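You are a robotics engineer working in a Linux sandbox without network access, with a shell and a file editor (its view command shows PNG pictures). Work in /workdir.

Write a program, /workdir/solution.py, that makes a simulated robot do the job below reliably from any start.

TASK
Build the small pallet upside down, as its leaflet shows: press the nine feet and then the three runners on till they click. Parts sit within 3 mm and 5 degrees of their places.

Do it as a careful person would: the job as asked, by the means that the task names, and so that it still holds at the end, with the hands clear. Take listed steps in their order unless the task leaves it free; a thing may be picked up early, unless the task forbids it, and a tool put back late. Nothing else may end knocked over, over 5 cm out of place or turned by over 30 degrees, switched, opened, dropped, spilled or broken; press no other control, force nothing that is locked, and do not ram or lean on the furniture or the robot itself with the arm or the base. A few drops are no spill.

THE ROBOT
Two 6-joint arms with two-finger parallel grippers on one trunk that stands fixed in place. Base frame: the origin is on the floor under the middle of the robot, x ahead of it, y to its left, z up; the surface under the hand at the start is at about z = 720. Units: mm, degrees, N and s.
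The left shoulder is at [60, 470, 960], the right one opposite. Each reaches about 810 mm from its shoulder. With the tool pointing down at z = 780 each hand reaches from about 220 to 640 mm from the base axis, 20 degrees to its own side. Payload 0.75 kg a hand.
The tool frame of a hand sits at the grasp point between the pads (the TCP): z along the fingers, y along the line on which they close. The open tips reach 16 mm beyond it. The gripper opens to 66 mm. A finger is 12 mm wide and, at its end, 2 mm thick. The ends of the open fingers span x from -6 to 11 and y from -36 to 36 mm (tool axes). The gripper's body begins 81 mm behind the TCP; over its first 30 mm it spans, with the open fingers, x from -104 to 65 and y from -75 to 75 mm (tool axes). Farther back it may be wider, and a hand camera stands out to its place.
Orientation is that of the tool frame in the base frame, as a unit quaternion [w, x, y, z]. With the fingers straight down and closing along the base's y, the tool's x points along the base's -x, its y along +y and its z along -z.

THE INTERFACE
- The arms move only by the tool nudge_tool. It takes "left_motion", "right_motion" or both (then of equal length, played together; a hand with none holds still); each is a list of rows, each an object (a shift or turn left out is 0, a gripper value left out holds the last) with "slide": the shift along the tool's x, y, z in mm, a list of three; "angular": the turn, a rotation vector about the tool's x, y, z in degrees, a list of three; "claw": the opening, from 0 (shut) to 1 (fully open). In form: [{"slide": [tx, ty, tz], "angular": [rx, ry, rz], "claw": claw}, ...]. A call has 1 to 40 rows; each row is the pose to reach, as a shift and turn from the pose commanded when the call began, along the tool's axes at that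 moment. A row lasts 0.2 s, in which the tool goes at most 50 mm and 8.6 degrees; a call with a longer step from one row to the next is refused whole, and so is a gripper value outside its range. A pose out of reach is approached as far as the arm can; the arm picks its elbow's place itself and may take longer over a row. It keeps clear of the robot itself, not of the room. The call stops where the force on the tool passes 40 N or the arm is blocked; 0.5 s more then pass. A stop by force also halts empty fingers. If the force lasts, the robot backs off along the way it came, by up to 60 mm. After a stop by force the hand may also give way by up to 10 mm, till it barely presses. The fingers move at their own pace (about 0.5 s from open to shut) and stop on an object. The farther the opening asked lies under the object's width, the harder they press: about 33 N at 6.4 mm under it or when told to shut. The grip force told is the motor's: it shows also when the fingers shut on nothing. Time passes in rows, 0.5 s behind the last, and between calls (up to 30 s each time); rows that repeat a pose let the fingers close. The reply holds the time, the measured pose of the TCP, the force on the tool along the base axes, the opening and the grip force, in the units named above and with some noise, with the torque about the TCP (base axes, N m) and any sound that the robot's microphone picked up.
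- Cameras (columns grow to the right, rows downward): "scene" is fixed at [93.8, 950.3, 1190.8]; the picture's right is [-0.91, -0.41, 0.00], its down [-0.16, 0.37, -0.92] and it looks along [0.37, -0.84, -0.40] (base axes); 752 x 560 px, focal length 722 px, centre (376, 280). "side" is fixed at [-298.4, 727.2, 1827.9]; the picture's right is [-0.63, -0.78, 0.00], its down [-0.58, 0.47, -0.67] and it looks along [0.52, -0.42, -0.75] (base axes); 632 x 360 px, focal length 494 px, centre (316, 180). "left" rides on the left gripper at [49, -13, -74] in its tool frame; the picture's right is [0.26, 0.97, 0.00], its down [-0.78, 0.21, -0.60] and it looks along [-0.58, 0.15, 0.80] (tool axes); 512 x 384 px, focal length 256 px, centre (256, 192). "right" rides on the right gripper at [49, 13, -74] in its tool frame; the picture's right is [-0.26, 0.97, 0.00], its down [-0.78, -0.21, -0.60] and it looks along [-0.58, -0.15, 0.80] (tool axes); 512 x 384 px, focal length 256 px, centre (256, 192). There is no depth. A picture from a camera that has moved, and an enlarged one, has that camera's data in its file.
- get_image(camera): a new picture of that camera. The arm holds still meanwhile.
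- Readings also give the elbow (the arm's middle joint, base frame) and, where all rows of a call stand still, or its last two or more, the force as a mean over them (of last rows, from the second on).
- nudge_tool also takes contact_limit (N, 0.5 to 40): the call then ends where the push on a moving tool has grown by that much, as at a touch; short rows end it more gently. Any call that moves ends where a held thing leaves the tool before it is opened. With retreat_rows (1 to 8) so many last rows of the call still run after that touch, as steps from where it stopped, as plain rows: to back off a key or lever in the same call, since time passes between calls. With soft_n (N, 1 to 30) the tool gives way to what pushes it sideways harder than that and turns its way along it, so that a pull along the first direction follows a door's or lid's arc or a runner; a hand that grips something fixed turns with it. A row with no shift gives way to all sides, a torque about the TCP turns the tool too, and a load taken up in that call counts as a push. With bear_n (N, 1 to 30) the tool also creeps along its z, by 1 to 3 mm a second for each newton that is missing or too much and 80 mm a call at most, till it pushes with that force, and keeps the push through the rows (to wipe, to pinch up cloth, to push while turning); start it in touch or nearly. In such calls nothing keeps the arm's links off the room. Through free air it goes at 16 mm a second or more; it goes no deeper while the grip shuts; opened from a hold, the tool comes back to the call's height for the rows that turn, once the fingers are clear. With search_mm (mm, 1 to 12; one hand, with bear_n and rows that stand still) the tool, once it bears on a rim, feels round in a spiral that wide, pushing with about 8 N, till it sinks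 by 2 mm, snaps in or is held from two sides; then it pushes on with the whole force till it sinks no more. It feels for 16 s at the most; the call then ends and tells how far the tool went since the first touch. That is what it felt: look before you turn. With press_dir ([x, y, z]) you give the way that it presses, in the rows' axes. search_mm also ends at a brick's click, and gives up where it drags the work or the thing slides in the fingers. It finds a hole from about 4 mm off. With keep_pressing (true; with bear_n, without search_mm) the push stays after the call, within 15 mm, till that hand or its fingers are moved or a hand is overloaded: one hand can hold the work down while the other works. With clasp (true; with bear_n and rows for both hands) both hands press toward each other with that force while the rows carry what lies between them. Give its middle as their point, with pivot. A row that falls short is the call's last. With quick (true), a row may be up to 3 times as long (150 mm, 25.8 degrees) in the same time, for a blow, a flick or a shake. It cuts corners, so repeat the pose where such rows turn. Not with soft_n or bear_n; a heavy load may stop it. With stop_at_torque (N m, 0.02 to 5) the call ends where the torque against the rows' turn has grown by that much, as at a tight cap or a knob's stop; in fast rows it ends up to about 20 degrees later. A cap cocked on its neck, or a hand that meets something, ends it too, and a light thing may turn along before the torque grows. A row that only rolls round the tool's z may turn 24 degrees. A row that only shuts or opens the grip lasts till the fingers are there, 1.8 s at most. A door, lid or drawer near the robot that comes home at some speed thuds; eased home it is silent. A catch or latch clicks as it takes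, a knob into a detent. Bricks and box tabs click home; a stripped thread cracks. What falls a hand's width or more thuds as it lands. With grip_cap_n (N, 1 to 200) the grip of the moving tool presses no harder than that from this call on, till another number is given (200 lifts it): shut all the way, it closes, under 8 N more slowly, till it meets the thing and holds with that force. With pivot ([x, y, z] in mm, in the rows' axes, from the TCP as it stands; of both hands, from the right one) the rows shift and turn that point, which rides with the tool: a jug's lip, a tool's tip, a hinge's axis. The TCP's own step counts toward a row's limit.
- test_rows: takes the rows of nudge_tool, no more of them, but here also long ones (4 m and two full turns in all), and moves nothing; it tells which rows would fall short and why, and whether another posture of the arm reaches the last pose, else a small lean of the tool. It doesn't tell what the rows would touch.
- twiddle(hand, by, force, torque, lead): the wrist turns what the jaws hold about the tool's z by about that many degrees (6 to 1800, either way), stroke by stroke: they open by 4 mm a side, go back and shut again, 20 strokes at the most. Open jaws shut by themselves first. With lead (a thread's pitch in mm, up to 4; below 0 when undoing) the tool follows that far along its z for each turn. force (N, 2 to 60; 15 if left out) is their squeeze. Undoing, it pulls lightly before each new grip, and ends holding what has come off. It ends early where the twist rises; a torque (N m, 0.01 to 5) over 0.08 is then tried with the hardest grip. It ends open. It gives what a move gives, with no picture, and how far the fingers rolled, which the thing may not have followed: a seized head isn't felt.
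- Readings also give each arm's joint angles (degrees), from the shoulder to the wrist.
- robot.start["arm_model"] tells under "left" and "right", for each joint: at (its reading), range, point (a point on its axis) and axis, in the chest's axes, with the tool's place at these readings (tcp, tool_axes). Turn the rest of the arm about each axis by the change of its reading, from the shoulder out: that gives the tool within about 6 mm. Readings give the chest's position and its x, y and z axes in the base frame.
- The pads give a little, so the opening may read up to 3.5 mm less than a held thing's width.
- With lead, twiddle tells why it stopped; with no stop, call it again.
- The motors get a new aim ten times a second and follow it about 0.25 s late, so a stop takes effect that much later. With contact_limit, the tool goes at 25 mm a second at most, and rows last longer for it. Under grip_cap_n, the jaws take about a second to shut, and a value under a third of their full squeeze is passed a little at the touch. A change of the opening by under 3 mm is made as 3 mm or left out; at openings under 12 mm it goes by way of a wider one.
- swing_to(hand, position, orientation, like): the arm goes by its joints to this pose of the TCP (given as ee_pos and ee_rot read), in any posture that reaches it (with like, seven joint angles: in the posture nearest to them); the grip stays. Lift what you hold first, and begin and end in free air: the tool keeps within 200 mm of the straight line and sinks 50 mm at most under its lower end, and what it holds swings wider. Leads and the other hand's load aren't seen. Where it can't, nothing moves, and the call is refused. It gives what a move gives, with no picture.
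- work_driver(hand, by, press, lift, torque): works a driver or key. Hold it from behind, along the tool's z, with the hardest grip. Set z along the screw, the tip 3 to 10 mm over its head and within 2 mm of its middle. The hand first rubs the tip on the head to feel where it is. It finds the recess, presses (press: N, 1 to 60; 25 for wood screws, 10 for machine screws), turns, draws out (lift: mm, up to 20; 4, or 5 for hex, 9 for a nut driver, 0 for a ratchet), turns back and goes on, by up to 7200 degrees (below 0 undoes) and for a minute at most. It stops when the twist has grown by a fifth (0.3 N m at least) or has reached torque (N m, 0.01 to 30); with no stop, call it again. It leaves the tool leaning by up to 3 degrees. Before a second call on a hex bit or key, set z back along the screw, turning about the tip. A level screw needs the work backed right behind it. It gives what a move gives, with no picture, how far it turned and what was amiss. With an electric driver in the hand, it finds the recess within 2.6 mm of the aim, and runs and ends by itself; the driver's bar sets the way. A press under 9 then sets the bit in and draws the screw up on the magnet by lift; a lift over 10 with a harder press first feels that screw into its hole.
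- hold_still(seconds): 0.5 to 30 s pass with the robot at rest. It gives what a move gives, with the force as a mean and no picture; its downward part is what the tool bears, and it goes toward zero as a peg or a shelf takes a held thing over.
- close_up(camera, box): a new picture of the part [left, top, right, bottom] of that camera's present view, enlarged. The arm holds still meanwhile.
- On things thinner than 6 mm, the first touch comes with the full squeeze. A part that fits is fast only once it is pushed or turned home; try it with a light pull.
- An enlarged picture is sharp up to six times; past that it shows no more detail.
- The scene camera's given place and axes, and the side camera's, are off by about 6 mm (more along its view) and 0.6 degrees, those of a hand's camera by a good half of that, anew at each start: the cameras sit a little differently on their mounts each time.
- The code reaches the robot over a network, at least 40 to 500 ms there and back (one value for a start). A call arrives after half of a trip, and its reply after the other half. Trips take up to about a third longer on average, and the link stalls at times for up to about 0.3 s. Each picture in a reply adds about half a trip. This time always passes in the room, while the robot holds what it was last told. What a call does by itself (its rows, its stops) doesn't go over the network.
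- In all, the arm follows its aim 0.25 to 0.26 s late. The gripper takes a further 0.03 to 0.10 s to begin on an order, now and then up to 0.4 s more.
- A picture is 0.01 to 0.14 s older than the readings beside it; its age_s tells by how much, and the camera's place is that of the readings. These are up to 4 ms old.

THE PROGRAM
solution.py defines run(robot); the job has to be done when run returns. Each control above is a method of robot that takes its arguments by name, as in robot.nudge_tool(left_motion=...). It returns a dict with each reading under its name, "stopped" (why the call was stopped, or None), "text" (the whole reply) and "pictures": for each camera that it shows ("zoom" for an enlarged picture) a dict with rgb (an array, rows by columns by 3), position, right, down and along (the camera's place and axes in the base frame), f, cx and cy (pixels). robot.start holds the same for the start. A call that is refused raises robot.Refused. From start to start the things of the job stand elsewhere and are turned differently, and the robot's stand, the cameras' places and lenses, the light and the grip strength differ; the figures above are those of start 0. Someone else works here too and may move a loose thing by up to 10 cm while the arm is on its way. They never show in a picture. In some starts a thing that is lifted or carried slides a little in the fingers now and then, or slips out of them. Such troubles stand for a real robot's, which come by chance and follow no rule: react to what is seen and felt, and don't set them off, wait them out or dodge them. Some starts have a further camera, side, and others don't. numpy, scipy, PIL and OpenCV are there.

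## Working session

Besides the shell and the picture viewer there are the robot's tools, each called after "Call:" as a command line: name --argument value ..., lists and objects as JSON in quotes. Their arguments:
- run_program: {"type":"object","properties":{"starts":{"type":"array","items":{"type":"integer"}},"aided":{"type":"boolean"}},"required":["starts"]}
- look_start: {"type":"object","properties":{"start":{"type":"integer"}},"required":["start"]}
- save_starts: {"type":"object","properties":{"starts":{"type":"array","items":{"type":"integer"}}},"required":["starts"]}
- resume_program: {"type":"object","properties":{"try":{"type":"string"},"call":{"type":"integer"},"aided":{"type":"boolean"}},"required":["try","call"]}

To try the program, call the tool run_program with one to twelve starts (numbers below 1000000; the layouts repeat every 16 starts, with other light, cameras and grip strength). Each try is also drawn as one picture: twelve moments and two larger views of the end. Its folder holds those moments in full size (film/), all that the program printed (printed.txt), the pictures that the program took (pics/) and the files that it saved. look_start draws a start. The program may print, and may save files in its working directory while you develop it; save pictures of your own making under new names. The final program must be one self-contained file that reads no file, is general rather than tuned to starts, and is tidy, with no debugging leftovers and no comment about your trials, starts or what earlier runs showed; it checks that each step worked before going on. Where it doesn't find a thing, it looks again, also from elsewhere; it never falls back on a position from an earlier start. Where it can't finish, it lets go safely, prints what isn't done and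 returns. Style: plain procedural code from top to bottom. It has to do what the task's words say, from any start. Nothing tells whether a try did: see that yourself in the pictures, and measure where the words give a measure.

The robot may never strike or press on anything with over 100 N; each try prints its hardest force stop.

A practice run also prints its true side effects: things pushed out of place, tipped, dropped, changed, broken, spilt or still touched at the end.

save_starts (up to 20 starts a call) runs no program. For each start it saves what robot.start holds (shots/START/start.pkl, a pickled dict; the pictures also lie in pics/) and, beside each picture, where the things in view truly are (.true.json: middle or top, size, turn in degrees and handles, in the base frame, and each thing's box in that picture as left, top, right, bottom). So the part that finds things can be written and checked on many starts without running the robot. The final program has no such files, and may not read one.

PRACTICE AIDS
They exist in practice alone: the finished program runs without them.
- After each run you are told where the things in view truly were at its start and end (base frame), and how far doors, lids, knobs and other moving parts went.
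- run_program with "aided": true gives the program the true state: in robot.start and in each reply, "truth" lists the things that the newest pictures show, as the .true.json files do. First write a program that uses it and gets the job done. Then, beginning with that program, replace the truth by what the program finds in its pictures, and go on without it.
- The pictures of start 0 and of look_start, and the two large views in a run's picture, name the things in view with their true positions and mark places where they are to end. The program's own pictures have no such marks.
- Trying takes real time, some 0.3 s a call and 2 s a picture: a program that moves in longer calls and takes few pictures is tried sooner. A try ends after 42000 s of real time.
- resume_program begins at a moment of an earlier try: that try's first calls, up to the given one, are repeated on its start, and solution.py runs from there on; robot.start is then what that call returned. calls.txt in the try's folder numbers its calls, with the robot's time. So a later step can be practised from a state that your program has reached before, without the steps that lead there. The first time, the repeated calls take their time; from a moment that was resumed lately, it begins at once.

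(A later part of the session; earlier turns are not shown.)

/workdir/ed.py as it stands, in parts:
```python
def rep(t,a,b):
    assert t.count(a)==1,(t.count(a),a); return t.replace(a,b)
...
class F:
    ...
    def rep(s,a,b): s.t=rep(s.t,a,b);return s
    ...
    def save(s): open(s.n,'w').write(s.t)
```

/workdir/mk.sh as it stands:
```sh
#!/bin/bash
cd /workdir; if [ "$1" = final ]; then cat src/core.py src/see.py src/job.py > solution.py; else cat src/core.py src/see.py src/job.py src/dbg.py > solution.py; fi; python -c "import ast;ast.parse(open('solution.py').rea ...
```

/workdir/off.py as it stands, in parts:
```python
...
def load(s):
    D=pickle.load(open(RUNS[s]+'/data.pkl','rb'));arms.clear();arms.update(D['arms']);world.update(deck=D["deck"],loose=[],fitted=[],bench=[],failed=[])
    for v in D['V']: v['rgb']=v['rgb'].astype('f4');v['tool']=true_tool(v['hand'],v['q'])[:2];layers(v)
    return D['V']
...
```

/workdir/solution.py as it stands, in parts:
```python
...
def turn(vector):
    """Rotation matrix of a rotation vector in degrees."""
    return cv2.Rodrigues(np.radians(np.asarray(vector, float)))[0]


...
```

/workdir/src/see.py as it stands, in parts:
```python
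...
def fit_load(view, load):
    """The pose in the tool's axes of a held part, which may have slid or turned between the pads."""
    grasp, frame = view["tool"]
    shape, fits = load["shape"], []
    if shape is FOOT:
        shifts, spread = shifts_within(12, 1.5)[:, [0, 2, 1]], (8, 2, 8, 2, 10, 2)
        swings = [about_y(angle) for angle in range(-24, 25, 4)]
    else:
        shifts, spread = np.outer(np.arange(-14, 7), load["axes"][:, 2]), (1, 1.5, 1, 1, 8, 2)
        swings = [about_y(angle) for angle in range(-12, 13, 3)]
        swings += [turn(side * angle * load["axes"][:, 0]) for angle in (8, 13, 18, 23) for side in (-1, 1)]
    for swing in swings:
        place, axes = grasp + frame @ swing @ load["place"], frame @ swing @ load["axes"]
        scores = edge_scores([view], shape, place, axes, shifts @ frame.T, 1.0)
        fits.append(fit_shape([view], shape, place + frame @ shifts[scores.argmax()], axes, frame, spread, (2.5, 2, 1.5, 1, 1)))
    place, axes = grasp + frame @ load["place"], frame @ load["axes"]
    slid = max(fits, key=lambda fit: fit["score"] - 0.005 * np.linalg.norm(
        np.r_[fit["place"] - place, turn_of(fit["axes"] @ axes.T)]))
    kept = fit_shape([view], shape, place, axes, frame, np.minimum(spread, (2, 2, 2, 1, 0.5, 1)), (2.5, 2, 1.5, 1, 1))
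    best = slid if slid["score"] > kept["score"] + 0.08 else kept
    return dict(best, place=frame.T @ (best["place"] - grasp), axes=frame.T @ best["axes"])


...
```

```bash
cd /workdir && sed -n 1,420p src/job.py
```

```text
# ---------------------------------------------------------------- planning

def goal_at(shape, place, axes, on_the_deck, cost=0.0, seat=False):
    """A pose for a part, in the deck's axes or the base's; a seat is one where the part is pressed home."""
    return {"shape": shape, "place": np.array(place, float), "axes": axes, "on_deck": on_the_deck, "cost": cost, "seat": seat}


def part_at(goal):
    deck = world["deck"] if goal["on_deck"] else np.zeros(3)
    return {"shape": goal["shape"], "place": on_deck(deck, *goal["place"]), "axes": about_z(deck[2]) @ goal["axes"]}


def hold(shape, point, tilt, roll=0.0, back=0.0, claw=1.0, cost=0.0):
    """A way to hold a part at one of its points, given as the part's pose in the tool's axes."""
    axes = (pointing(0.0, tilt) @ about_z(roll)).T
    return {"shape": shape, "place": back * UP - axes @ point, "axes": axes, "claw": claw, "cost": cost}


STANDING_HOLDS = [hold(FOOT, [0, 0, 14], tilt, cost=0.4 * tilt) for tilt in range(10, 56, 5)]
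RAISING_HOLDS = [hold(FOOT, [0, 0, 8], 50, back=back, cost=1.5 * back) for back in (0, 3)]
LYING_HOLDS = [hold(FOOT, [0, 0, 8], tilt, roll, back, 0.9, 0.3 * abs(tilt - 90) + 1.5 * back)
               for tilt in range(50, 141, 10) for roll in (0, 180) for back in (2, 6, 10)]
RUNNER_HOLDS = [hold(RUNNER, [x, 0, z], tilt, claw=0.92, cost=0.4 * tilt - 0.5 * x + 5 * (z + 3))
                for tilt in range(12, 37, 4) for x in (0, -12, -24) for z in (-3, 5)]

# Places on the deck where one hand can leave a part for the other: a foot in a cell, a runner's pegs on cross ribs.
FOOT_STOPS = [goal_at(FOOT, [-59.15, y, 762], np.eye(3), True) for y in (-105, -63, 63, 105)]
RUNNER_STOPS = [goal_at(RUNNER, [-34.5, side * y, RIB_Z + 26], about_z(side * yaw), True, 0.2 * abs(y - 84) + 0.5 * abs(yaw))
                for side in (-1, 1) for y, yaw in ((62, 0), (72, 0), (84, 0), (96, 0), (106, 0), (72, 10), (84, 10), (96, -10))]
LYING_STOPS = [goal_at(FOOT, [-59.15, y, RIB_Z + 23], about_z(yaw) @ about_y(90), True)
               for y in (-84, -60, 60, 84) for yaw in (0, 180)]


def gap_to(part, points):
    local = (points - part["place"]) @ part["axes"]
    if part["shape"] is FOOT:
        beyond = np.c_[np.hypot(local[:, 0], local[:, 1]) - 23, np.abs(local[:, 2]) - 32]
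    else:
        beyond = np.abs(local + 13 * UP) - [144, 24, 13]
    return (np.linalg.norm(np.maximum(beyond, 0), axis=1) + np.minimum(beyond.max(1), 0)).min()


def pose_cost(hand, place, axes, points, parts):
    """How poor a tool pose is: near the arm's limits, with a straight wrist, or close to other things."""
    reach = max(reach_of(hand, place, axes), reach_of(hand, place - 40 * axes[:, 2], axes))
    if reach > 602:
        return IMPOSSIBLE
    q, drawn_back = joints_for(hand, place, axes), joints_for(hand, place - 80 * axes[:, 2], axes)
    wrist = place - (HAND_LENGTH + 80) * axes[:, 2] - true_shoulder(hand)
    cost = 0.03 * max(reach - 560, 0) ** 2 + 0.05 * max(240 - np.hypot(*wrist[:2]), 140 - wrist[0], 0) ** 2
    cost += 0.1 * max(28 - q[4], 0) ** 2 + 0.1 * (abs(q[3]) + abs(q[5])) + 20 * abs(axes[2, 1])
    cost += (np.maximum(np.maximum(JOINT_LOW - q, q - JOINT_HIGH) + 10, 0) ** 2).sum()
    cost += (np.maximum(np.maximum(JOINT_LOW - drawn_back, drawn_back - JOINT_HIGH) + 6, 0) ** 2).sum()
    cost += 0.5 * max(np.abs(q - drawn_back)[3:].max() - 30, 0)
    cost += sum(60 for p, a in world["failed"] if np.linalg.norm(p - place) < 25 and np.trace(a.T @ axes) > 2.9)
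    points = points @ axes.T + place
    gaps = [(points[:, 2] - floor_under(points)).min()]
    gaps += [gap_to(part, points) for part in parts if np.linalg.norm(part["place"] - place) < 280]
    x, y, z = in_deck(points[points[:, 2] > 775]).T
    into_leaflet = np.where(np.abs(y - 50) < 250, x - 175 - 0.5 * (z - TABLE_Z), 0).max(initial=0)
    return cost + into_leaflet + sum(0.3 * max(10 - gap, 0) ** 2 + 10 * max(1 - gap, 0) for gap in gaps)


def tool_pose(load, part, spin):
    axes = part["axes"] @ about_z(spin) @ load["axes"].T
    return part["place"] - axes @ load["place"], axes


def best_spin(hand, load, part, others):
    """The cost of the best way to have a held part in a pose, and its turn about the part's own axis."""
    points, choices = hand_points(66 * load["claw"]), [(IMPOSSIBLE, 0)]
    for spin in range(0, 360, 10 if part["shape"] is FOOT else 180):
        place, axes = tool_pose(load, part, spin)
        if axes[2, 2] < -0.55:
            choices.append((pose_cost(hand, place, axes, points, others), spin))
    return min(choices)


def parts_besides(part):
    return [other for other in world["loose"] if other is not part] + [part_at(seat) for seat in world["fitted"]]


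def plan(hand, part, holds, goals, others):
    """The cheapest of these holds and goals for one hand."""
    best = {"cost": IMPOSSIBLE}
    for load in holds:
        cost, spin = best_spin(hand, load, part, others)
        for goal in goals:
            total = cost + load["cost"] + goal["cost"]
            if total < best["cost"]:
                total += best_spin(hand, load, part_at(goal), others)[0]
            if total < best["cost"]:
                best = {"cost": total, "hand": hand, "load": load, "spin": spin, "goal": goal, "holds": holds}
    return best


def cheapest(plans):
    return min(plans, key=lambda choice: choice["cost"])


def bench_goals(others, height, attitudes):
    """Poses on the places of the tray that have been cleared."""
    spots = [np.r_[spot, TRAY_Z + height] for spot in world["bench"]]
    spots = [spot for spot in spots if all(gap_to(other, spot[None]) > 38 for other in others)]
    return [goal_at(FOOT, spot, axes, False, 0.1 * np.linalg.norm(spot[:2] - np.mean(world["bench"], 0)))
            for spot in spots for axes in attitudes]


def is_vacant(pose, part):
    """Whether a part in this pose would keep clear of the other loose ones."""
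    points = np.vstack(pose["shape"]) @ pose["axes"].T + pose["place"]
    return all(gap_to(other, points) > 8 for other in world["loose"] if other is not part)


def route_to_seat(part, seat, others):
    """The next move of an upright part: to its seat, or to a stop where the other hand takes it over."""
    holds, stops = (STANDING_HOLDS, FOOT_STOPS) if part["shape"] is FOOT else (RUNNER_HOLDS, RUNNER_STOPS)
    stops = [stop for stop in stops if is_vacant(part_at(stop), part)]
    plans = [plan(hand, part, holds, [seat], others) for hand in SIDE]
    if cheapest(plans)["cost"] > 40:
        for hand, second in (("left", "right"), ("right", "left")):
            goals = [dict(stop, cost=stop["cost"] + 15 + plan(second, part_at(stop), holds, [seat], others)["cost"])
                     for stop in stops]
            plans.append(plan(hand, part, holds, goals, others))
    return cheapest(plans)


def route_to_upright(foot, others):
    """The next move of a fallen foot: onto its peg, or to a place where it lies handier for that."""
    raising = plan("left", foot, RAISING_HOLDS, bench_goals(others, 32, [np.eye(3)]), others)
    if raising["cost"] < 55:
        return raising
    goals = bench_goals(others, 23, [about_z(yaw) @ about_y(93) for yaw in range(0, 360, 30)])
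    for goal in goals:
        goal["cost"] += best_spin("left", RAISING_HOLDS[-1], part_at(goal), others)[0]
    laying = plan("left", foot, LYING_HOLDS, sorted(goals, key=lambda goal: goal["cost"])[:12], others)
    if laying["cost"] < FEASIBLE or floor_under(foot["place"]) < RIB_Z:
        return cheapest([raising, dict(laying, cost=laying["cost"] + 10)])
    goals = [dict(stop, cost=plan("left", part_at(stop), LYING_HOLDS[::3], [stop], others)["cost"]) for stop in LYING_STOPS]
    return plan("right", foot, LYING_HOLDS, goals, others)


def next_move(seat):
    """The loose part to take next for a seat, and the plan for it; parts on the deck go first, fallen ones last."""
    parts = [part for part in world["loose"] if part["shape"] is seat["shape"]]
    parts.sort(key=lambda part: (floor_under(part["place"]) < RIB_Z, not is_standing(part),
                                 part["place"][0] + 0.2 * part["place"][1] if part["shape"] is FOOT else -part["place"][1]))
    choices = []
    for part in parts:
        others = parts_besides(part)
        fallen = part["shape"] is FOOT and not is_standing(part)
        choices.append(dict(route_to_upright(part, others) if fallen else route_to_seat(part, seat, others), part=part))
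        if choices[-1]["cost"] < FEASIBLE:
            break
    if not choices or cheapest(choices)["cost"] > 2 * FEASIBLE:
        raise Mishap("no part for the next seat is in sight and within reach")
    return cheapest(choices)


# ---------------------------------------------------------------- looking round

# Where a hand looks from: place from the deck's middle (y toward the hand's side), height and tilt.
FOOT_STATIONS = [(-150, 260, 950, -15), (-150, 420, 950, -15), (-10, 430, 950, -12), (110, 380, 940, 0),
                 (110, 220, 940, 5), (-10, 250, 950, -12)]
RUNNER_STATIONS = [(-90, 300, 960, -15), (-60, 400, 960, -15)]
DECK_STATIONS = [(-170, 110, 950, -10), (-30, 130, 950, -5), (-70, 20, 940, 10), (-190, 0, 950, -5)]


def look_from(robot, hand, station, jitter=0.0):
    x, y, z, tilt = station
    place = on_deck(world["deck"], x + jitter, SIDE[hand] * y - jitter, z)
    axes = pointing(bearing(hand, place), tilt)
    travel(robot, hand, within_reach(hand, place, axes, 570.0), axes)
    return look(robot, hand)


def use_hand(robot, hand):
    """Takes the other hand out of the way."""
    park(robot, "right" if hand == "left" else "left")


def find_deck(robot, hand):
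    for station in DECK_STATIONS:
        view = look_from(robot, hand, station)
        fit = locate_from_deck(view, 140, 30)
        if fit:
            swing = view["axes"] @ fit["axes"].T
            world["deck"] = np.r_[(view["place"] - swing @ (fit["place"] - DECK_Z * UP))[:2], heading(swing[:, 0])]
            return
    raise Trouble("the deck can't be found")


def survey(robot, shape, expected):
    """Finds the loose parts of a kind: on and around their tray and, if some are missing, on the deck as well."""
    hand, stations = ("left", FOOT_STATIONS) if shape is FOOT else ("right", RUNNER_STATIONS)
    other = "right" if hand == "left" else "left"
    views, jitter = [], 25.0 * (world["surveys"] % 3) * (-1) ** world["surveys"]
    world["surveys"] += 1
    for eye, places in ((hand, stations), (hand, DECK_STATIONS), (other, DECK_STATIONS)):
        use_hand(robot, eye)
        views += [look_from(robot, eye, station, jitter) for station in places]
        if places is DECK_STATIONS and not follow_deck(views[-3], 0.0, 0.0, [part_at(seat) for seat in world["fitted"]]):
            find_deck(robot, eye)
        low, high = (-260, 620) if places is DECK_STATIONS else (120, 620)
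        centre = world["deck"][:2] + [40, SIDE[hand] * (low + high) / 2]
        found = (find_feet if shape is FOOT else find_runners)(views, centre, 300, (high - low) / 2)
        found = [part for part in found if all(np.linalg.norm(part["place"] - part_at(seat)["place"]) > 20
                                               for seat in world["fitted"])]
        world["loose"] = sorted(found, key=lambda part: -part["score"])[:expected]
        if sum(part["score"] > SURE_SCORE for part in found) >= expected:
            break


def sight_pose(hand, part):
    """A tool pose from which the hand's camera sees a part well."""
    if part["shape"] is RUNNER:
        axes = pointing(wrap(heading(part["axes"][:, 0]), 180), 0)
        return within_reach(hand, part["place"] + axes @ [120, 0, -160], axes, 575.0), axes
    for tilt in range(5, 41, 5):
        axes = pointing(bearing(hand, part["place"]), tilt)
        place = part["place"] + axes @ [12, 0, -108]
        place[2] = max(place[2], 858.0)
        if reach_of(hand, place, axes) < 572:
            break
    return within_reach(hand, place, axes), axes


def refit(views, part):
    return refit_foot(views, part, (4, 3, 2, 1.5)) if part["shape"] is FOOT else refit_runner(views, part)


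def inspect(robot, hand, part, claw=None):
    """Looks at a part from close by and renews its pose; gives the view."""
    travel(robot, hand, *sight_pose(hand, part), claw)
    view = look(robot, hand)
    if part["shape"] is FOOT:
        yaws = [0] if is_standing(part) else [0, -15, 15, -30, 30, 180]
        seen = match_foot([view], [dict(part, axes=about_z(yaw) @ part["axes"]) for yaw in yaws], 15)
    else:
        seen = refit_runner([view], part, WIDE_REACHES)
    if seen["score"] < 0.45:
        raise Mishap("a part is not where it was")
    part.update(seen)
    return view


# ---------------------------------------------------------------- handling parts

def take(robot, choice):
    """Picks up the chosen part."""
    hand, part = choice["hand"], choice["part"]
    use_hand(robot, hand)
    first_view = inspect(robot, hand, part, 1.0)
    choice = plan(hand, part, choice["holds"], [choice["goal"]], parts_besides(part))
    if choice["cost"] > 2 * FEASIBLE:
        raise Mishap("a part can't be gripped where it lies")
    load = choice["load"]
    place, axes = tool_pose(load, part, choice["spin"])
    world["failed"].append((place, axes))
    travel(robot, hand, place - 80 * axes[:, 2], axes, load["claw"])
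    move(robot, hand, place - 55 * axes[:, 2], axes)
    view = look(robot, hand)
    part.update(refit([first_view, view], part))
    seen = refit([view], part)
    if seen["score"] < 0.3 or np.linalg.norm(seen["place"] - part["place"]) > 8:
        raise Mishap("a part has moved")
    place, axes = tool_pose(load, part, choice["spin"])
    move(robot, hand, place - 28 * axes[:, 2], axes, 15.0)
    settle(robot, hand, place, axes, 2.0)
    set_claw(robot, hand, 0.0)
    if abs(arms[hand]["width"] - (44.5 if part["shape"] is FOOT else 47.0)) > 5:
        raise Mishap("the grip missed a part")
    world["failed"].pop()
    offset = (part["place"] - tool(hand)[0]) @ tool(hand)[1] * [1, 0, 1]
    pitch = turn_of(tool(hand)[1].T @ axes)[1]
    arms[hand]["load"] = dict(load, place=offset, axes=about_y(pitch) @ load["axes"], goal=choice["goal"], tries=0,
                              origin=goal_at(part["shape"], part["place"], part["axes"], False))
    world["loose"] = [other for other in world["loose"] if other is not part]


def tip_back(robot, runner):
    """Pushes a runner that leans steeply or lies on its side over onto its pegs."""
    toward_pegs = -unit(runner["axes"][:, 2] * [1, 1, 0])
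    touch, ways = runner["place"] + 11 * UP, []
    for hand in SIDE:
        for tilt in range(0, 41, 10):
            axes = pointing(wrap(heading(runner["axes"][:, 0]), 180), tilt)
            for along in (0, -60, 60):
                places = [touch + along * runner["axes"][:, 0] + push * toward_pegs - 16 * axes[:, 2] for push in (-25, 50)]
                cost = sum(pose_cost(hand, place, axes, hand_points(0), parts_besides(runner)) for place in places)
                ways.append({"cost": cost + 0.2 * abs(along), "hand": hand, "places": places, "axes": axes})
    way = cheapest(ways)
    if way["cost"] > 2 * FEASIBLE:
        raise Mishap("a runner that lies on its side can't be reached")
    hand, (first, last), axes = way["hand"], way["places"], way["axes"]
    use_hand(robot, hand)
    travel(robot, hand, first + 70 * UP, axes, 0.0)
    settle(robot, hand, first + 40 * UP, axes, 4.0)
    settle(robot, hand, first, axes, 3.0)
    move(robot, hand, last, axes, 6.0, False)
    move(robot, hand, last + 70 * UP, axes, 20.0, False)
    raise Mishap("a runner had to be tipped back onto its pegs")


def held_part(hand):
    load, (place, axes) = arms[hand]["load"], tool(hand)
    return {"shape": load["shape"], "place": place + axes @ load["place"], "axes": axes @ load["axes"]}


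def line_up(robot, hand):
    """Brings the held part just over its goal, looking at both on the way; gives the tool's pose at the goal."""
    load = arms[hand]["load"]
    goal = load["goal"]
    spin = best_spin(hand, load, part_at(goal), parts_besides(None))[1]
    place, axes = tool_pose(load, part_at(goal), spin)
    travel(robot, hand, within_reach(hand, np.r_[place[:2], max(place[2] + 60, 868)], axes, 592.0), axes)
    for height in (38.0, 20.0):
        view = look(robot, hand)
        seen = fit_load(view, load)
        if seen["score"] > 0.45:
            load.update(place=seen["place"], axes=seen["axes"])
        if goal["on_deck"] and not follow_deck(view, *goal["place"][:2], parts_besides(None) + [held_part(hand)]):
            before = world["deck"]
            find_deck(robot, hand)
            if np.abs(world["deck"] - before).max() > 3:
                raise Mishap("the deck has moved")
            travel(robot, hand, *view["tool"])
        place, axes = tool_pose(load, part_at(goal), spin)
        move(robot, hand, place + (height + 12) * UP, axes, 20.0)
        settle(robot, hand, place + height * UP, axes, 4.0 if height > 20 else 2.0)
    return place, axes


def press(robot, hand, place, axes, force):
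    """Pushes the held part toward its seat and eases off in one call; gives how far it then stands over its seat."""
    seated = solve_joints(hand, arms[hand]["q"], place, axes)
    per_newton = np.degrees(np.degrees(chain(hand, seated)[2][:3].T @ -UP) / 1000 / JOINT_STIFFNESS)
    touching = seated + arms[hand]["bias"] + [0, 1.2, 0, 0, 0, 0]
    send(robot, hand, [chain(hand, touching + push * per_newton)[:2] for push in [force / 2] + [force] * 4 + [force / 2, 2]])
    return tool(hand)[0][2] - place[2]


def let_go(robot, hand, claw=1.0):
    """Opens the fingers and draws them back."""
    arms[hand]["load"] = None
    set_claw(robot, hand, claw)
    place, axes = tool(hand)
    move(robot, hand, place - 55 * axes[:, 2], axes, 20.0, False)


def press_home(robot, hand, place, axes):
    """Presses harder step by step till the held part clicks; tells whether it did."""
    snaps = world["snaps"]
    for force in (11, 17, 23, 29, 35, 40, 46):
        height = press(robot, hand, place, axes, force)
        if world["snaps"] > snaps or height > 7:
            break
    if world["snaps"] > snaps and height > 2:
        press(robot, hand, place, axes, 29)
    arms[hand]["lead"][:] = 0
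    send(robot, hand, [chain(hand, arms[hand]["q"])[:2]] * 2)
    return world["snaps"] > snaps


def deliver(robot, hand):
    """Puts the held part down at its goal, or presses it home if that is its seat; after two misses, puts it back."""
    load, snaps = arms[hand]["load"], world["snaps"]
    load["tries"] += 1
    if load["tries"] > 2:
        load["goal"] = load["origin"]
    goal = load["goal"]
    place, axes = line_up(robot, hand)
    move(robot, hand, place + (2.0 if goal["seat"] else -1.5) * UP, axes, 10.0, False)
    if goal["seat"] and world["snaps"] == snaps and not press_home(robot, hand, place, axes):
        raise Mishap("a part doesn't click into its seat")
    if not goal["seat"] and tool(hand)[0][2] > place[2] + 7 and load["tries"] < 4:
        raise Mishap("a part doesn't go down into its place")
    part = part_at(goal)
    world["fitted" if goal["seat"] else "loose"].append(goal if goal["seat"] else part)
    let_go(robot, hand, load["claw"])
    if goal is load["origin"]:
        raise Mishap("a part has been put back")
    if goal["seat"]:
        seen = refit([look(robot, hand)], part)
        if seen["score"] < 0.4 or np.linalg.norm(seen["place"] - part["place"]) > 8:
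            try:
                inspect(robot, hand, part)
            except Mishap:
                world["fitted"].pop()
                raise


def fill_seat(robot, seat, remaining):
    """Moves parts until one is pressed into the seat; looks round again after whatever goes wrong."""
    count, mishaps, must_look = len(world["fitted"]), 0, not world["loose"]
    for _ in range(24):
        try:
            if not any(arm["load"] for arm in arms.values()):
                if must_look:
                    clear_hands(robot)
                    survey(robot, seat["shape"], remaining)
                    must_look = False
                    note_bench()
                for part in world["loose"]:
                    if part["shape"] is RUNNER and part["axes"][2, 2] < 0.8:
                        tip_back(robot, part)
                take(robot, next_move(seat))
            deliver(robot, "left" if arms["left"]["load"] else "right")
        except Mishap as mishap:
            print("trying again:", mishap)
            mishaps += 1
            must_look = not any(arm["load"] for arm in arms.values())
        if len(world["fitted"]) > count:
            return
        if mishaps >= 10:
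            break
    raise Trouble("no part could be pressed into the next seat")
```

```bash
cd /workdir && sed -n 420,470p src/job.py && cat src/dbg.py && cat src/scen.py src/scen2.py src/cal107.py src/cal108.py && cat ed.py && ls runs && df -h /workdir | tail -1
```

```text
def note_bench():
    """Keeps the places where the feet first stood, for standing fallen ones up later."""
    if not world["bench"]:
        spots = np.array([part["place"][:2] for part in world["loose"] if is_standing(part)])
        world["bench"] = [0.8 * spot + 0.2 * spots.mean(0) for spot in spots]


def clear_hands(robot):
    for hand in SIDE:
        if tool(hand)[0][2] < 835 or arms[hand]["width"] < 55:
            let_go(robot, hand)


def stop_safely(robot):
    """Sets a held part down where it was taken from, and takes both hands away."""
    for hand, arm in arms.items():
        try:
            if arm["load"]:
                part = part_at(arm["load"]["origin"])
                place, axes = tool_pose(arm["load"], part, best_spin(hand, arm["load"], part, [])[1])
                travel(robot, hand, place + 40 * UP, axes)
                move(robot, hand, place, axes, 10.0, False)
        except Mishap as mishap:
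            print(mishap)
    clear_hands(robot)
    for hand in SIDE:
        park(robot, hand)


def run(robot):
    set_up(robot)
    seats = [goal_at(FOOT, [x, y, FOOT_SEAT_Z], np.eye(3), True, seat=True) for x, y in SOCKETS]
    seats += [goal_at(RUNNER, [0, y, RUNNER_SEAT_Z], np.eye(3), True, seat=True) for y in (COLUMN_Y, 0, -COLUMN_Y)]
    try:
        for hand in ("left", "right"):
            use_hand(robot, hand)
            calibrate(robot, hand, hand == "right")
        for number, seat in enumerate(seats):
            world["loose"] = [part for part in world["loose"] if part["shape"] is seat["shape"]]
            fill_seat(robot, seat, sum(later["shape"] is seat["shape"] for later in seats[number:]))
        print("The pallet is built.")
    except (Trouble, Mishap, robot.Refused) as trouble:
        done = len(world["fitted"])
        print(f"Not finished ({trouble}): {max(9 - done, 0)} feet and {min(12 - done, 3)} runners are not pressed on.")
    try:
        stop_safely(robot)
    except (Mishap, robot.Refused) as trouble:
        print("The hands could not be parked:", trouble)


import pickle, time
np.set_printoptions(precision=1,suppress=True,linewidth=170)
DBG={'n':0,'views':[],'t':0,'td':None}
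LOGF=open('log.txt','w')
def L(*a): print(*a,file=LOGF,flush=True)
def err(hand,p,R):
    a,b=tool(hand); return np.r_[a-p,turn_of(b@R.T)]
def pack(view):
    v={k:x for k,x in view.items() if k in('place','axes','f','centre','q','width','tool')};v['jpg']=cv2.imencode('.png',view['rgb'].astype('u1'))[1];return v
def strip(p): return dict(p,shape='FOOT' if p['shape'] is FOOT else 'RUNNER',goal=None,origin=None)
def truth(robot,name,place):
    if 'truth' not in robot.start: return ''
    T=robot.get_image(camera='scene')['truth'];dk=[t for t in T if t['name']=='pallet deck']
    if not dk or DBG['td'] is None: return ''
    td,wd=DBG['td'];W=lambda p:on_deck(wd,*(about_z(-td[2])@(np.array(p)-[td[0],td[1],0])))
    ts=[t for t in T if t['name']==name]
    d=np.r_[W(dk[0]['centre'])[:2]-world['deck'][:2],wrap(dk[0]['yaw']+90-td[2]+wd[2]-world['deck'][2],180)]
    if not ts: return f'deckerr {d}'
    t=min(ts,key=lambda t:np.linalg.norm(W(t['centre'])-place))
    return f"TRUE-est {W(t['centre'])+[0,0,13*(name=='pallet runner')]-place} tilt {t['tilt']} yaw {wrap(t['yaw']+90-td[2]+wd[2],180):.1f} deckerr {d}"
def nm(p): return 'pallet foot' if p['shape'] is FOOT else 'pallet runner'
_note=note
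def note(r):
    DBG['t']=r.get('time');DBG['n']+=1;DBG['r']=r
    e=[l for l in r['text'].split('\n') if not l.startswith(('left_','right_','chest','time','left joints','right joints','stops so far'))]
    if e: L('      >>',DBG['n'],[x[:150] for x in e])
    return _note(r)
_look=look
def look(robot,hand):
    v=_look(robot,hand);k=len(DBG['views']);DBG['views'].append(k);DBG['n']+=1
    pickle.dump(dict(pack(v),hand=hand,deck=world['deck'],nfit=len(world['fitted']),loose=[strip(p) for p in world['loose']],load=arms[hand]['load'] and strip(arms[hand]['load'])),open(f'v{k:03d}.pkl','wb'));v['k']=k;return v
_cal=calibrate
def calibrate(robot,hand,k):
    _cal(robot,hand,k);L('calibrated',hand,arms[hand]['calibration'],world['deck'])
    if 'truth' in robot.start and hand=='left':
        dk=[t for t in robot.start['truth'] if t['name']=='pallet deck'][0];DBG['td']=(np.array(dk['centre'][:2]+[wrap(dk['yaw']+90,180)]),world['deck'].copy())
_survey=survey
def survey(robot,shape,n):
    k=len(DBG['views']);_survey(robot,shape,n);L('survey views',k,len(DBG['views']),'expected',n,[f"{p['place'].round(0)} t{np.degrees(np.arccos(p['axes'][2,2])):.0f} {p['score']:.2f}" for p in world['loose']])
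_next=next_move
def next_move(seat):
    t=time.process_time();c=_next(seat);g=c['goal']
    L(f"t={DBG['t']} call~{DBG['n']} SEAT {len(world['fitted'])} {c['hand']} {c['part']['place']} -> {g['place']} seat={g['seat']} cost {c['cost']:.0f} tilt {np.degrees(np.arccos(-c['load']['axes'][2,2])):.0f} cpu {time.process_time()-t:.1f}");return c
_refit=refit
def refit(views,part):
    s=_refit(views,part);L('   refit',[v['k'] for v in views],s['place']-part['place'],f"{s['score']:.2f}");return s
_inspect=inspect
def inspect(robot,hand,part,claw=None):
    p=part['place'].copy();v=_inspect(robot,hand,part,claw);L('   inspect',v['k'],part['place']-p,f"{part['score']:.2f}",truth(robot,nm(part),part['place']));return v
_settle=settle
def settle(robot,hand,p,R,tol):
    n=DBG['n'];_settle(robot,hand,p,R,tol);L('   settle',DBG['n']-n,err(hand,p,R),'q',arms[hand]['q'].round(0),f'reach {reach_of(hand,p,R):.0f}')
_take=take
def take(robot,c):
    _take(robot,c);a=arms[c['hand']];L('   took',a['width'],a['load']['place'])
_fl=fit_load
def fit_load(view,load):
    s=_fl(view,load);L('   load',view['k'],s['place']-load['place'],turn_of(s['axes']@load['axes'].T),f"{s['score']:.2f}");return s
_fd=follow_deck
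def follow_deck(view,x,y,parts):
    d=world['deck'].copy();ok=_fd(view,x,y,parts);L('   deck',ok,world['deck']-d,DBG['fit']);return ok
_fc=fit_camera_to_deck
def fit_camera_to_deck(*a):
    f=_fc(*a);DBG['fit']=(f['matches'],f['ring_matches'],round(float(f['share']),2));return f
_lu=line_up
def line_up(robot,hand):
    r=_lu(robot,hand);ld=arms[hand]['load'];p,R=tool(hand);L('   lined',truth(robot,nm(ld),p+R@ld['place']));return r
_press=press
def press(robot,hand,p,R,u):
    e=err(hand,p,R);h=_press(robot,hand,p,R,u);L('   press',u,f'h {h:.1f} before',e[:3],'after',err(hand,p,R),DBG['r'][hand+'_wrist_force']);return h
_lg=let_go
def let_go(robot,hand,claw=1.0):
    ld=arms[hand]['load'];p,R=tool(hand);_lg(robot,hand,claw)
    if ld: L('   let go at',p+R@ld['place']-part_at(ld['goal'])['place'],truth(robot,nm(ld),part_at(ld['goal'])['place']))
_mi=Mishap.__init__
def mi(self,m): _mi(self,m);L('!!! MISHAP',m,'call~',DBG['n'],'view',len(DBG['views'])-1,'t',DBG['t'])
Mishap.__init__=mi
_tr=travel
DBG['tm']=[]
def travel(robot,hand,p,R,claw=None):
    _tr(robot,hand,p,R,claw);m=np.linalg.norm(tool(hand)[0]-p);b=np.abs(arms[hand]['bias']-JOINT_SAG).max()
    if m>11 or b>1.8: L(f'   travel miss {m:.0f} bias {b:.1f}',hand)
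_ra=renew_aim
def renew_aim(hand):
    L('   RENEW',hand,arms[hand]['bias']);_ra(hand)

RNG=np.random.default_rng(int(time.time()))
SC={'foot':0,'runner':0,'deck':0}
_take2=take
def take(robot,c):
    _take2(robot,c);hand=c['hand'];ld=arms[hand]['load'];p,R=tool(hand)
    kind='foot' if ld['shape'] is FOOT else 'runner'
    if floor_under(p)>=RIB_Z and SC[kind]<(3 if kind=='foot' else 1) and RNG.random()<.7:
        SC[kind]+=1;d=np.r_[RNG.uniform(-18,18,2),RNG.uniform(35,70)];L('SCENARIO drop',kind,d)
        move(robot,hand,p+[0,0,d[2]],R);move(robot,hand,p+d,R)
        set_claw(robot,hand,1.0);arms[hand]['load']=None
        raise Mishap('scenario drop')
    if len(world['fitted'])==4 and not SC['deck']:
        SC['deck']=1;d=np.r_[RNG.uniform(-60,60,2),RNG.uniform(-8,8)];world['deck']=world['deck']+d;L('SCENARIO deck',d)

SC={'deck':0,'tray':0}
_su=set_up
def set_up(robot):
    global RNG
    st=dict(robot.hold_still(seconds=1));st['pictures']={h:robot.get_image(camera=h)['pictures'][h] for h in SIDE};st['truth']=robot.get_image(camera='scene')['truth'];robot.start=st
    _su(robot);RNG=np.random.default_rng(SEED)
    world['fitted']=[goal_at(FOOT,[x,y,FOOT_SEAT_Z],np.eye(3),True,seat=True) for x,y in SOCKETS];world['bench']=[np.zeros(2)]
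    for h in SIDE: park(robot,h)
_fs=fill_seat
def fill_seat(robot,seat,n):
    if seat['shape'] is RUNNER: _fs(robot,seat,n)
_take2=take
def take(robot,c):
    _take2(robot,c);hand=c['hand'];ld=arms[hand]['load'];p,R=tool(hand)
    kind='deck' if floor_under(p)>=RIB_Z else 'tray'
    if SC[kind]<(2 if kind=='deck' else 1):
        SC[kind]+=1;d=np.r_[RNG.uniform(-18,18),RNG.uniform(-8,8),RNG.uniform(25,60)]
        roll=RNG.choice([-1,1])*RNG.uniform(35,55) if kind=='tray' else 0
        if kind=='tray': d[2]=30;d[1]=15
        L('SCENARIO drop',kind,d,roll)
        move(robot,hand,p+[0,0,d[2]+20],R);move(robot,hand,p+d+[0,0,20],turn([roll,0,0])@R);move(robot,hand,p+d,turn([roll,0,0])@R)
        set_claw(robot,hand,1.0);arms[hand]['load']=None;move(robot,hand,p+d+[0,0,70],turn([roll,0,0])@R)
        raise Mishap('scenario drop')
def calibrate(robot,hand,k):
    c=np.array(CAL[hand]);a=arms[hand];c[6:9]+=np.array(CAM[hand][0])-a['camera_place'];c[9:12]=turn_of(turn(c[9:12])@np.array(CAM[hand][1])@a['camera_axes'].T);a['calibration']=c;L(c);world['deck']=np.array(DECK)
    dk=[t for t in robot.start['truth'] if t['name']=='pallet deck'][0];DBG['td']=(np.array(dk['centre'][:2]+[wrap(dk['yaw']+90,180)]),world['deck'].copy())
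# [0.5 0.6 0.4 0.8 0.4 1.  0.8 0.6 0.5] [463.52 -32.94  -0.39]
# [0.8 0.3 0.6 0.7 0.5 0.9 0.5 0.4 0.4] [463.52 -32.94  -0.39]
CAL= {'left': [0.0001, 0.083, -0.502, 3.3863, -0.7809, -1.0766, 2.365, -0.7435, -5.0281, -0.0487, 0.3633, 0.0207, 0.0, -0.0, -1.6035, -0.0541, -0.0636, -0.154], 'right': [-0.3695, 0.1741, 0.2728, -2.8479, 0.9219, 1.2684, 1.6024, 2.6902, -7.9074, -0.0715, -0.0126, -0.012, -8.0339, 0.9234, 0.4256, -0.4693, -0.3759, -0.1933]}
DECK0= [463.51907519081817, -32.94279194493915, -0.38832188061868667]
DECK= [465.9653962285586, -30.358941382268313, -0.18352615339324835]
CAM= {'left': ([48.4355566879947, -13.074429738413748, -75.04050692435946], [[0.25605159471413164, -0.7757190052591385, -0.5767994501766822], [0.9666630366328629, 0.20571652165548018, 0.1524574902249899], [0.0003930039215065326, -0.5966076915341799, 0.8025329326265526]]), 'right': ([48.7998025697791, 12.389589085855976, -74.71173662437988], [[-0.2551372637154312, -0.7769522879140899, -0.5755433250146025], [0.9669037646512875, -0.20412498200681295, -0.15306894402159651], [0.0014444954034261723, -0.5955485992140191, 0.8033179815037438]])}
# [0.5 0.3 0.5 0.7 0.3 1.3 0.6 0.6 0.4] [495.16 -26.48   0.67]
# [0.9 0.5 0.6 0.6 0.4 1.2 0.6 0.7 0. ] [495.16 -26.48   0.67]
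CAL= {'left': [0.0, 0.1626, 0.1997, -1.5474, 0.3423, -0.4816, -5.1377, 2.0695, 1.4777, -0.2053, 0.0905, -0.0017, -0.0002, 0.0, 0.6691, 0.3126, -0.2568, -0.2269], 'right': [-0.2098, 0.0441, 0.3526, 2.0996, -0.3825, 0.3652, 1.8034, 0.2076, 1.6071, -0.1513, -0.3896, 0.0103, 6.0708, 0.1058, 0.8624, -0.1615, -0.2679, -0.1657]}
DECK0= [495.15992398660285, -26.48148139310205, 0.6690383438611992]
DECK= [499.5695915023979, -24.619264459856424, 0.9071395185624865]
CAM= {'left': ([48.4355566879947, -13.074429738413748, -75.04050692435946], [[0.25605159471413164, -0.7757190052591385, -0.5767994501766822], [0.9666630366328629, 0.20571652165548018, 0.1524574902249899], [0.0003930039215065326, -0.5966076915341799, 0.8025329326265526]]), 'right': ([48.7998025697791, 12.389589085855976, -74.71173662437988], [[-0.2551372637154312, -0.7769522879140899, -0.5755433250146025], [0.9669037646512875, -0.20412498200681295, -0.15306894402159651], [0.0014444954034261723, -0.5955485992140191, 0.8033179815037438]])}
def rep(t,a,b):
    assert t.count(a)==1,(t.count(a),a); return t.replace(a,b)
def fn(t,name,new):
    """replace top-level function"""
    i=t.index('def '+name+'(');k=t.find('\n\n\n',i)
    if k<0: k=len(t)-1
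    return t[:i]+new.strip('\n')+t[k:]
class F:
    def __init__(s,n): s.n='/workdir/src/'+n+'.py';s.t=open(s.n).read()
    def rep(s,a,b): s.t=rep(s.t,a,b);return s
    def fn(s,n,new): s.t=fn(s.t,n,new);return s
    def save(s): open(s.n,'w').write(s.t)
002_start1
003_start12
004_start5
004_start8
005_start10
005_start2
006_start2
006_start8
007_start8
008_start8
009_start2
010_start1
010_start12
011_start0
011_start10
011_start11
011_start14
011_start15
011_start4
011_start5
011_start6
011_start7
011_start9
012_start2
013_start10
013_start11
013_start12
013_start5
014_start5
015_start1
015_start12
015_start15
015_start5
015_start7
016_start7
017_start7
018_start0
018_start13
018_start3
018_start4
018_start7
019_start22
019_start24
019_start25
019_start30
020_start103
020_start104
020_start105
020_start106
020_start107
020_start108
020_start109
020_start110
021_start122
021_start123
021_start124
022_start107
023_start107
024_start107
/dev/vda        252G  3.0G   79G   4% /
```

```bash
cd /workdir && python - <<'E'
from ed import *
F('see').rep('''        swings += [turn(side * angle * load["axes"][:, 0]) for angle in (8, 13, 18, 23) for side in (-1, 1)]
''','''        if load["tries"] > 1:
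            swings += [turn(side * angle * load["axes"][:, 0]) for angle in (8, 13, 18, 23) for side in (-1, 1)]
''').save()
E
./mk.sh && cat src/scen2.py src/cal107.py >> solution.py && echo "SEED=5" >> solution.py; python -c "
import numpy as np
for s in range(1,12):
    R=np.random.default_rng(s);d=np.r_[R.uniform(-18,18),R.uniform(-8,8),R.uniform(25,60)];roll=R.choice([-1,1])*R.uniform(35,55);print(s,d.round(0),round(roll))
"; tail -30 runs/024_start107/log.txt | cut -c1-220
```

```text
1 [ 0.  7. 30.] 41
2 [-9. -3. 53.] -47
3 [-15.  -4.  53.] 37
4 [16.  0. 59.] 47
5 [11.  5. 43.] 36
6 [ 1. -3. 38.] 55
7 [ 5.  6. 52.] 41
8 [-6.  8. 36.] 52
9 [13. -3. 46.] 49
10 [16. -5. 54.] 45
11 [-13.  -0.  46.] 38
   took 47.2 [ 1.1  0.  -3. ]
   load 33 [-0.2 -0.3  0.2] [-0.4 -0.4 -0.2] 0.77
   deck True [0.8 0.1 0.2] (129, 18, 0.98)
   settle 1 [-0.5 -0.9  1.3 -0.2  0.   0. ] q [ 51.  52.  48. -10.  69.  53.] reach 576
   load 34 [ 0.  -0.   0.2] [-0.1 -0.1 -0. ] 0.77
   deck True [-0.2  0.   0. ] (114, 14, 0.98)
   settle 3 [-0.1 -0.3 -2.9 -0.1  0.2 -0.2] q [ 51.  54.  49. -10.  67.  53.] reach 574
   lined TRUE-est [-0.   0.1  0.8] tilt 1 yaw -0.2 deckerr [-0.1 -0.2 -0.2]
      >> 139 ['heard: snap']
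   press 11 h -1.0 before [1.2 1.4 8. ] after [ 0.  -0.2 -1.  -0.1  0.1 -0.1] [-1.8, -1.3, 3.2]
   let go at [ 0.1 -0.1 -0.8] TRUE-est [-0.1 -0.2  0. ] tilt 0 yaw -0.2 deckerr [-0.1 -0.2 -0.2]
   refit [35] [ 1.7  0.2 -0.2] 0.86
t=1001.8 call~143 SEAT 11 right [ 517.3 -463.2  750.4] -> [   0. -168.  812.] seat=True cost 14 tilt 12 cpu 0.0
   inspect 36 [1.  0.9 0.4] 0.90 TRUE-est [-1.2  0.8 -0.8] tilt 0 yaw 6.8 deckerr [-0.1 -0.2 -0.2]
   refit [36, 37] [-0.   0.3  0.3] 0.93
   refit [37] [0.1 0.1 0. ] 0.88
   settle 1 [ 0.6  1.4  1.4 -0.1 -0.1 -0. ] q [  1.  36. 102.   6.  29. -10.] reach 425
   took 47.2 [ 1.5 -0.  -2.4]
   load 38 [-0.2 -0.3  0.4] [-0.2 -0.5 -0.1] 0.83
   deck True [-0.4 -0.3 -0. ] (73, 5, 0.99)
   settle 1 [-0.1  0.1 -0.9 -0.2  0.2  0.2] q [36. 30. 89. -5. 51. 39.] reach 470
   load 39 [-0.2 -0.1  0.4] [-0.1 -0.1  0. ] 0.81
   deck True [ 0.  -0.3  0. ] (59, 2, 1.0)
   settle 1 [ 0.7 -0.4  0.8 -0.2  0.  -0.1] q [36. 32. 90. -6. 49. 40.] reach 468
   lined TRUE-est [0.1 0.8 0.2] tilt 1 yaw -0.2 deckerr [ 0.3  0.4 -0.2]
   press 11 h 0.6 before [-0.2 -0.2  3.7] after [ 0.2 -0.4  0.6  0.1 -0.1 -0. ] [-4.3, -2.1, 8.3]
      >> 161 ['heard: snap']
   press 17 h -0.7 before [ 0.2 -0.4  0.6] after [ 0.3 -0.2 -0.7  0.4 -0.3  0. ] [4.6, 3.3, 9.5]
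   let go at [-0.3 -0.6 -0.5] TRUE-est [-0.2  0.4  0. ] tilt 0 yaw -0.2 deckerr [ 0.3  0.4 -0.2]
   refit [40] [ 2.3  0.2 -0.3] 0.86
```

```bash
cd /workdir && ./mk.sh && cat src/scen2.py src/cal107.py >> solution.py && echo "SEED=6" >> solution.py
```

```text
(no output)
```

Call:
resume_program --try "020_start107" --call 425 --aided true

```text
start 107: the program ran to its end; ended at 1180 s after 241 calls; force stops 0; side effects: none; picture: runs/025_start107/film.png
truly, at the start (base frame, mm): pallet deck middle [466.0, -23.0, 733.0], turned -89.0 degrees; pallet foot middle [382.0, 402.0, 756.0], turned -90.0 degrees; pallet foot middle [383.0, 326.0, 756.0], turned -90.0 degrees; pallet foot middle [383.0, 250.0, 756.0], turned -90.0 degrees; pallet foot middle [470.0, 402.0, 756.0], turned -90.0 degrees; pallet foot middle [471.0, 326.0, 756.0], turned -90.0 degrees; pallet foot middle [471.0, 250.0, 756.0], turned -90.0 degrees; pallet foot middle [577.0, 410.0, 747.0], turned -171.0 degrees; pallet foot middle [559.0, 327.0, 756.0], turned -90.0 degrees; pallet foot middle [643.0, 307.0, 743.0], turned 134.0 degrees; pallet runner middle [507.0, -295.0, 737.0], turned -82.0 degrees; pallet runner middle [518.0, -373.0, 737.0], turned -82.0 degrees; pallet runner middle [528.0, -450.0, 737.0], turned -82.0 degrees; foot tray middle [471.0, 326.0, 725.0], turned -90.0 degrees; runner tray middle [518.0, -373.0, 724.0], turned -82.0 degrees
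truly, at the end (base frame, mm): pallet deck middle [442.0, 2.0, 739.0], turned -84.0 degrees; pallet foot middle [541.0, 180.0, 776.0], turned -54.0 degrees; pallet foot middle [559.0, 13.0, 772.0], turned -95.0 degrees; pallet foot middle [577.0, -154.0, 768.0], turned -114.0 degrees; pallet foot middle [424.0, 168.0, 776.0], turned -114.0 degrees; pallet foot middle [442.0, 1.0, 772.0], turned -75.0 degrees; pallet foot middle [460.0, -166.0, 767.0], turned -104.0 degrees; pallet foot middle [325.0, -12.0, 771.0], turned 17.0 degrees; pallet foot middle [343.0, -179.0, 767.0], turned -124.0 degrees; pallet foot middle [307.0, 155.0, 776.0], turned 16.0 degrees; pallet runner middle [514.0, -244.0, 737.0], turned -82.0 degrees; pallet runner middle [424.0, 167.0, 809.0], turned -84.0 degrees; pallet runner middle [442.0, 0.0, 805.0], turned -84.0 degrees; foot tray middle [471.0, 325.0, 725.0], turned -90.0 degrees; runner tray middle [518.0, -373.0, 724.0], turned -82.0 degrees; barcode reader middle [390.0, 640.0, 742.0], turned -30.0 degrees
truly, parts that move: barcode reader clear key slides from 0 (shut) to 2 (open) mm: -0 at the start, -0 to -0 on the way, -0 at the end; left full carton flap turns from 0 (shut) to 190 (open) degrees: 243 at the start, 243 to 243 on the way, 243 at the end; barcode reader power key slides from 0 (shut) to 2 (open) mm: -0 at the start, -0 to -0 on the way, -0 at the end
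trying again: scenario drop
trying again: a runner had to be tipped back onto its pegs
trying again: scenario drop
trying again: scenario drop
trying again: the deck has moved
trying again: a part has moved
trying again: the right arm was stopped on its way
trying again: a runner had to be tipped back onto its pegs
trying again: no part for the next seat is in sight and within reach
trying again: a part has moved
trying again: no part for the next seat is in sight and within reach
trying again: no part for the next seat is in sight and within reach
trying again: no part for the next seat is in sight and within reach
trying again: no part for the next seat is in sight and within reach
trying again: no part for the next seat is in sight and within reach
Not finished (no part could be pressed into the next seat): 0 feet and 1 runners are not pressed on.
```

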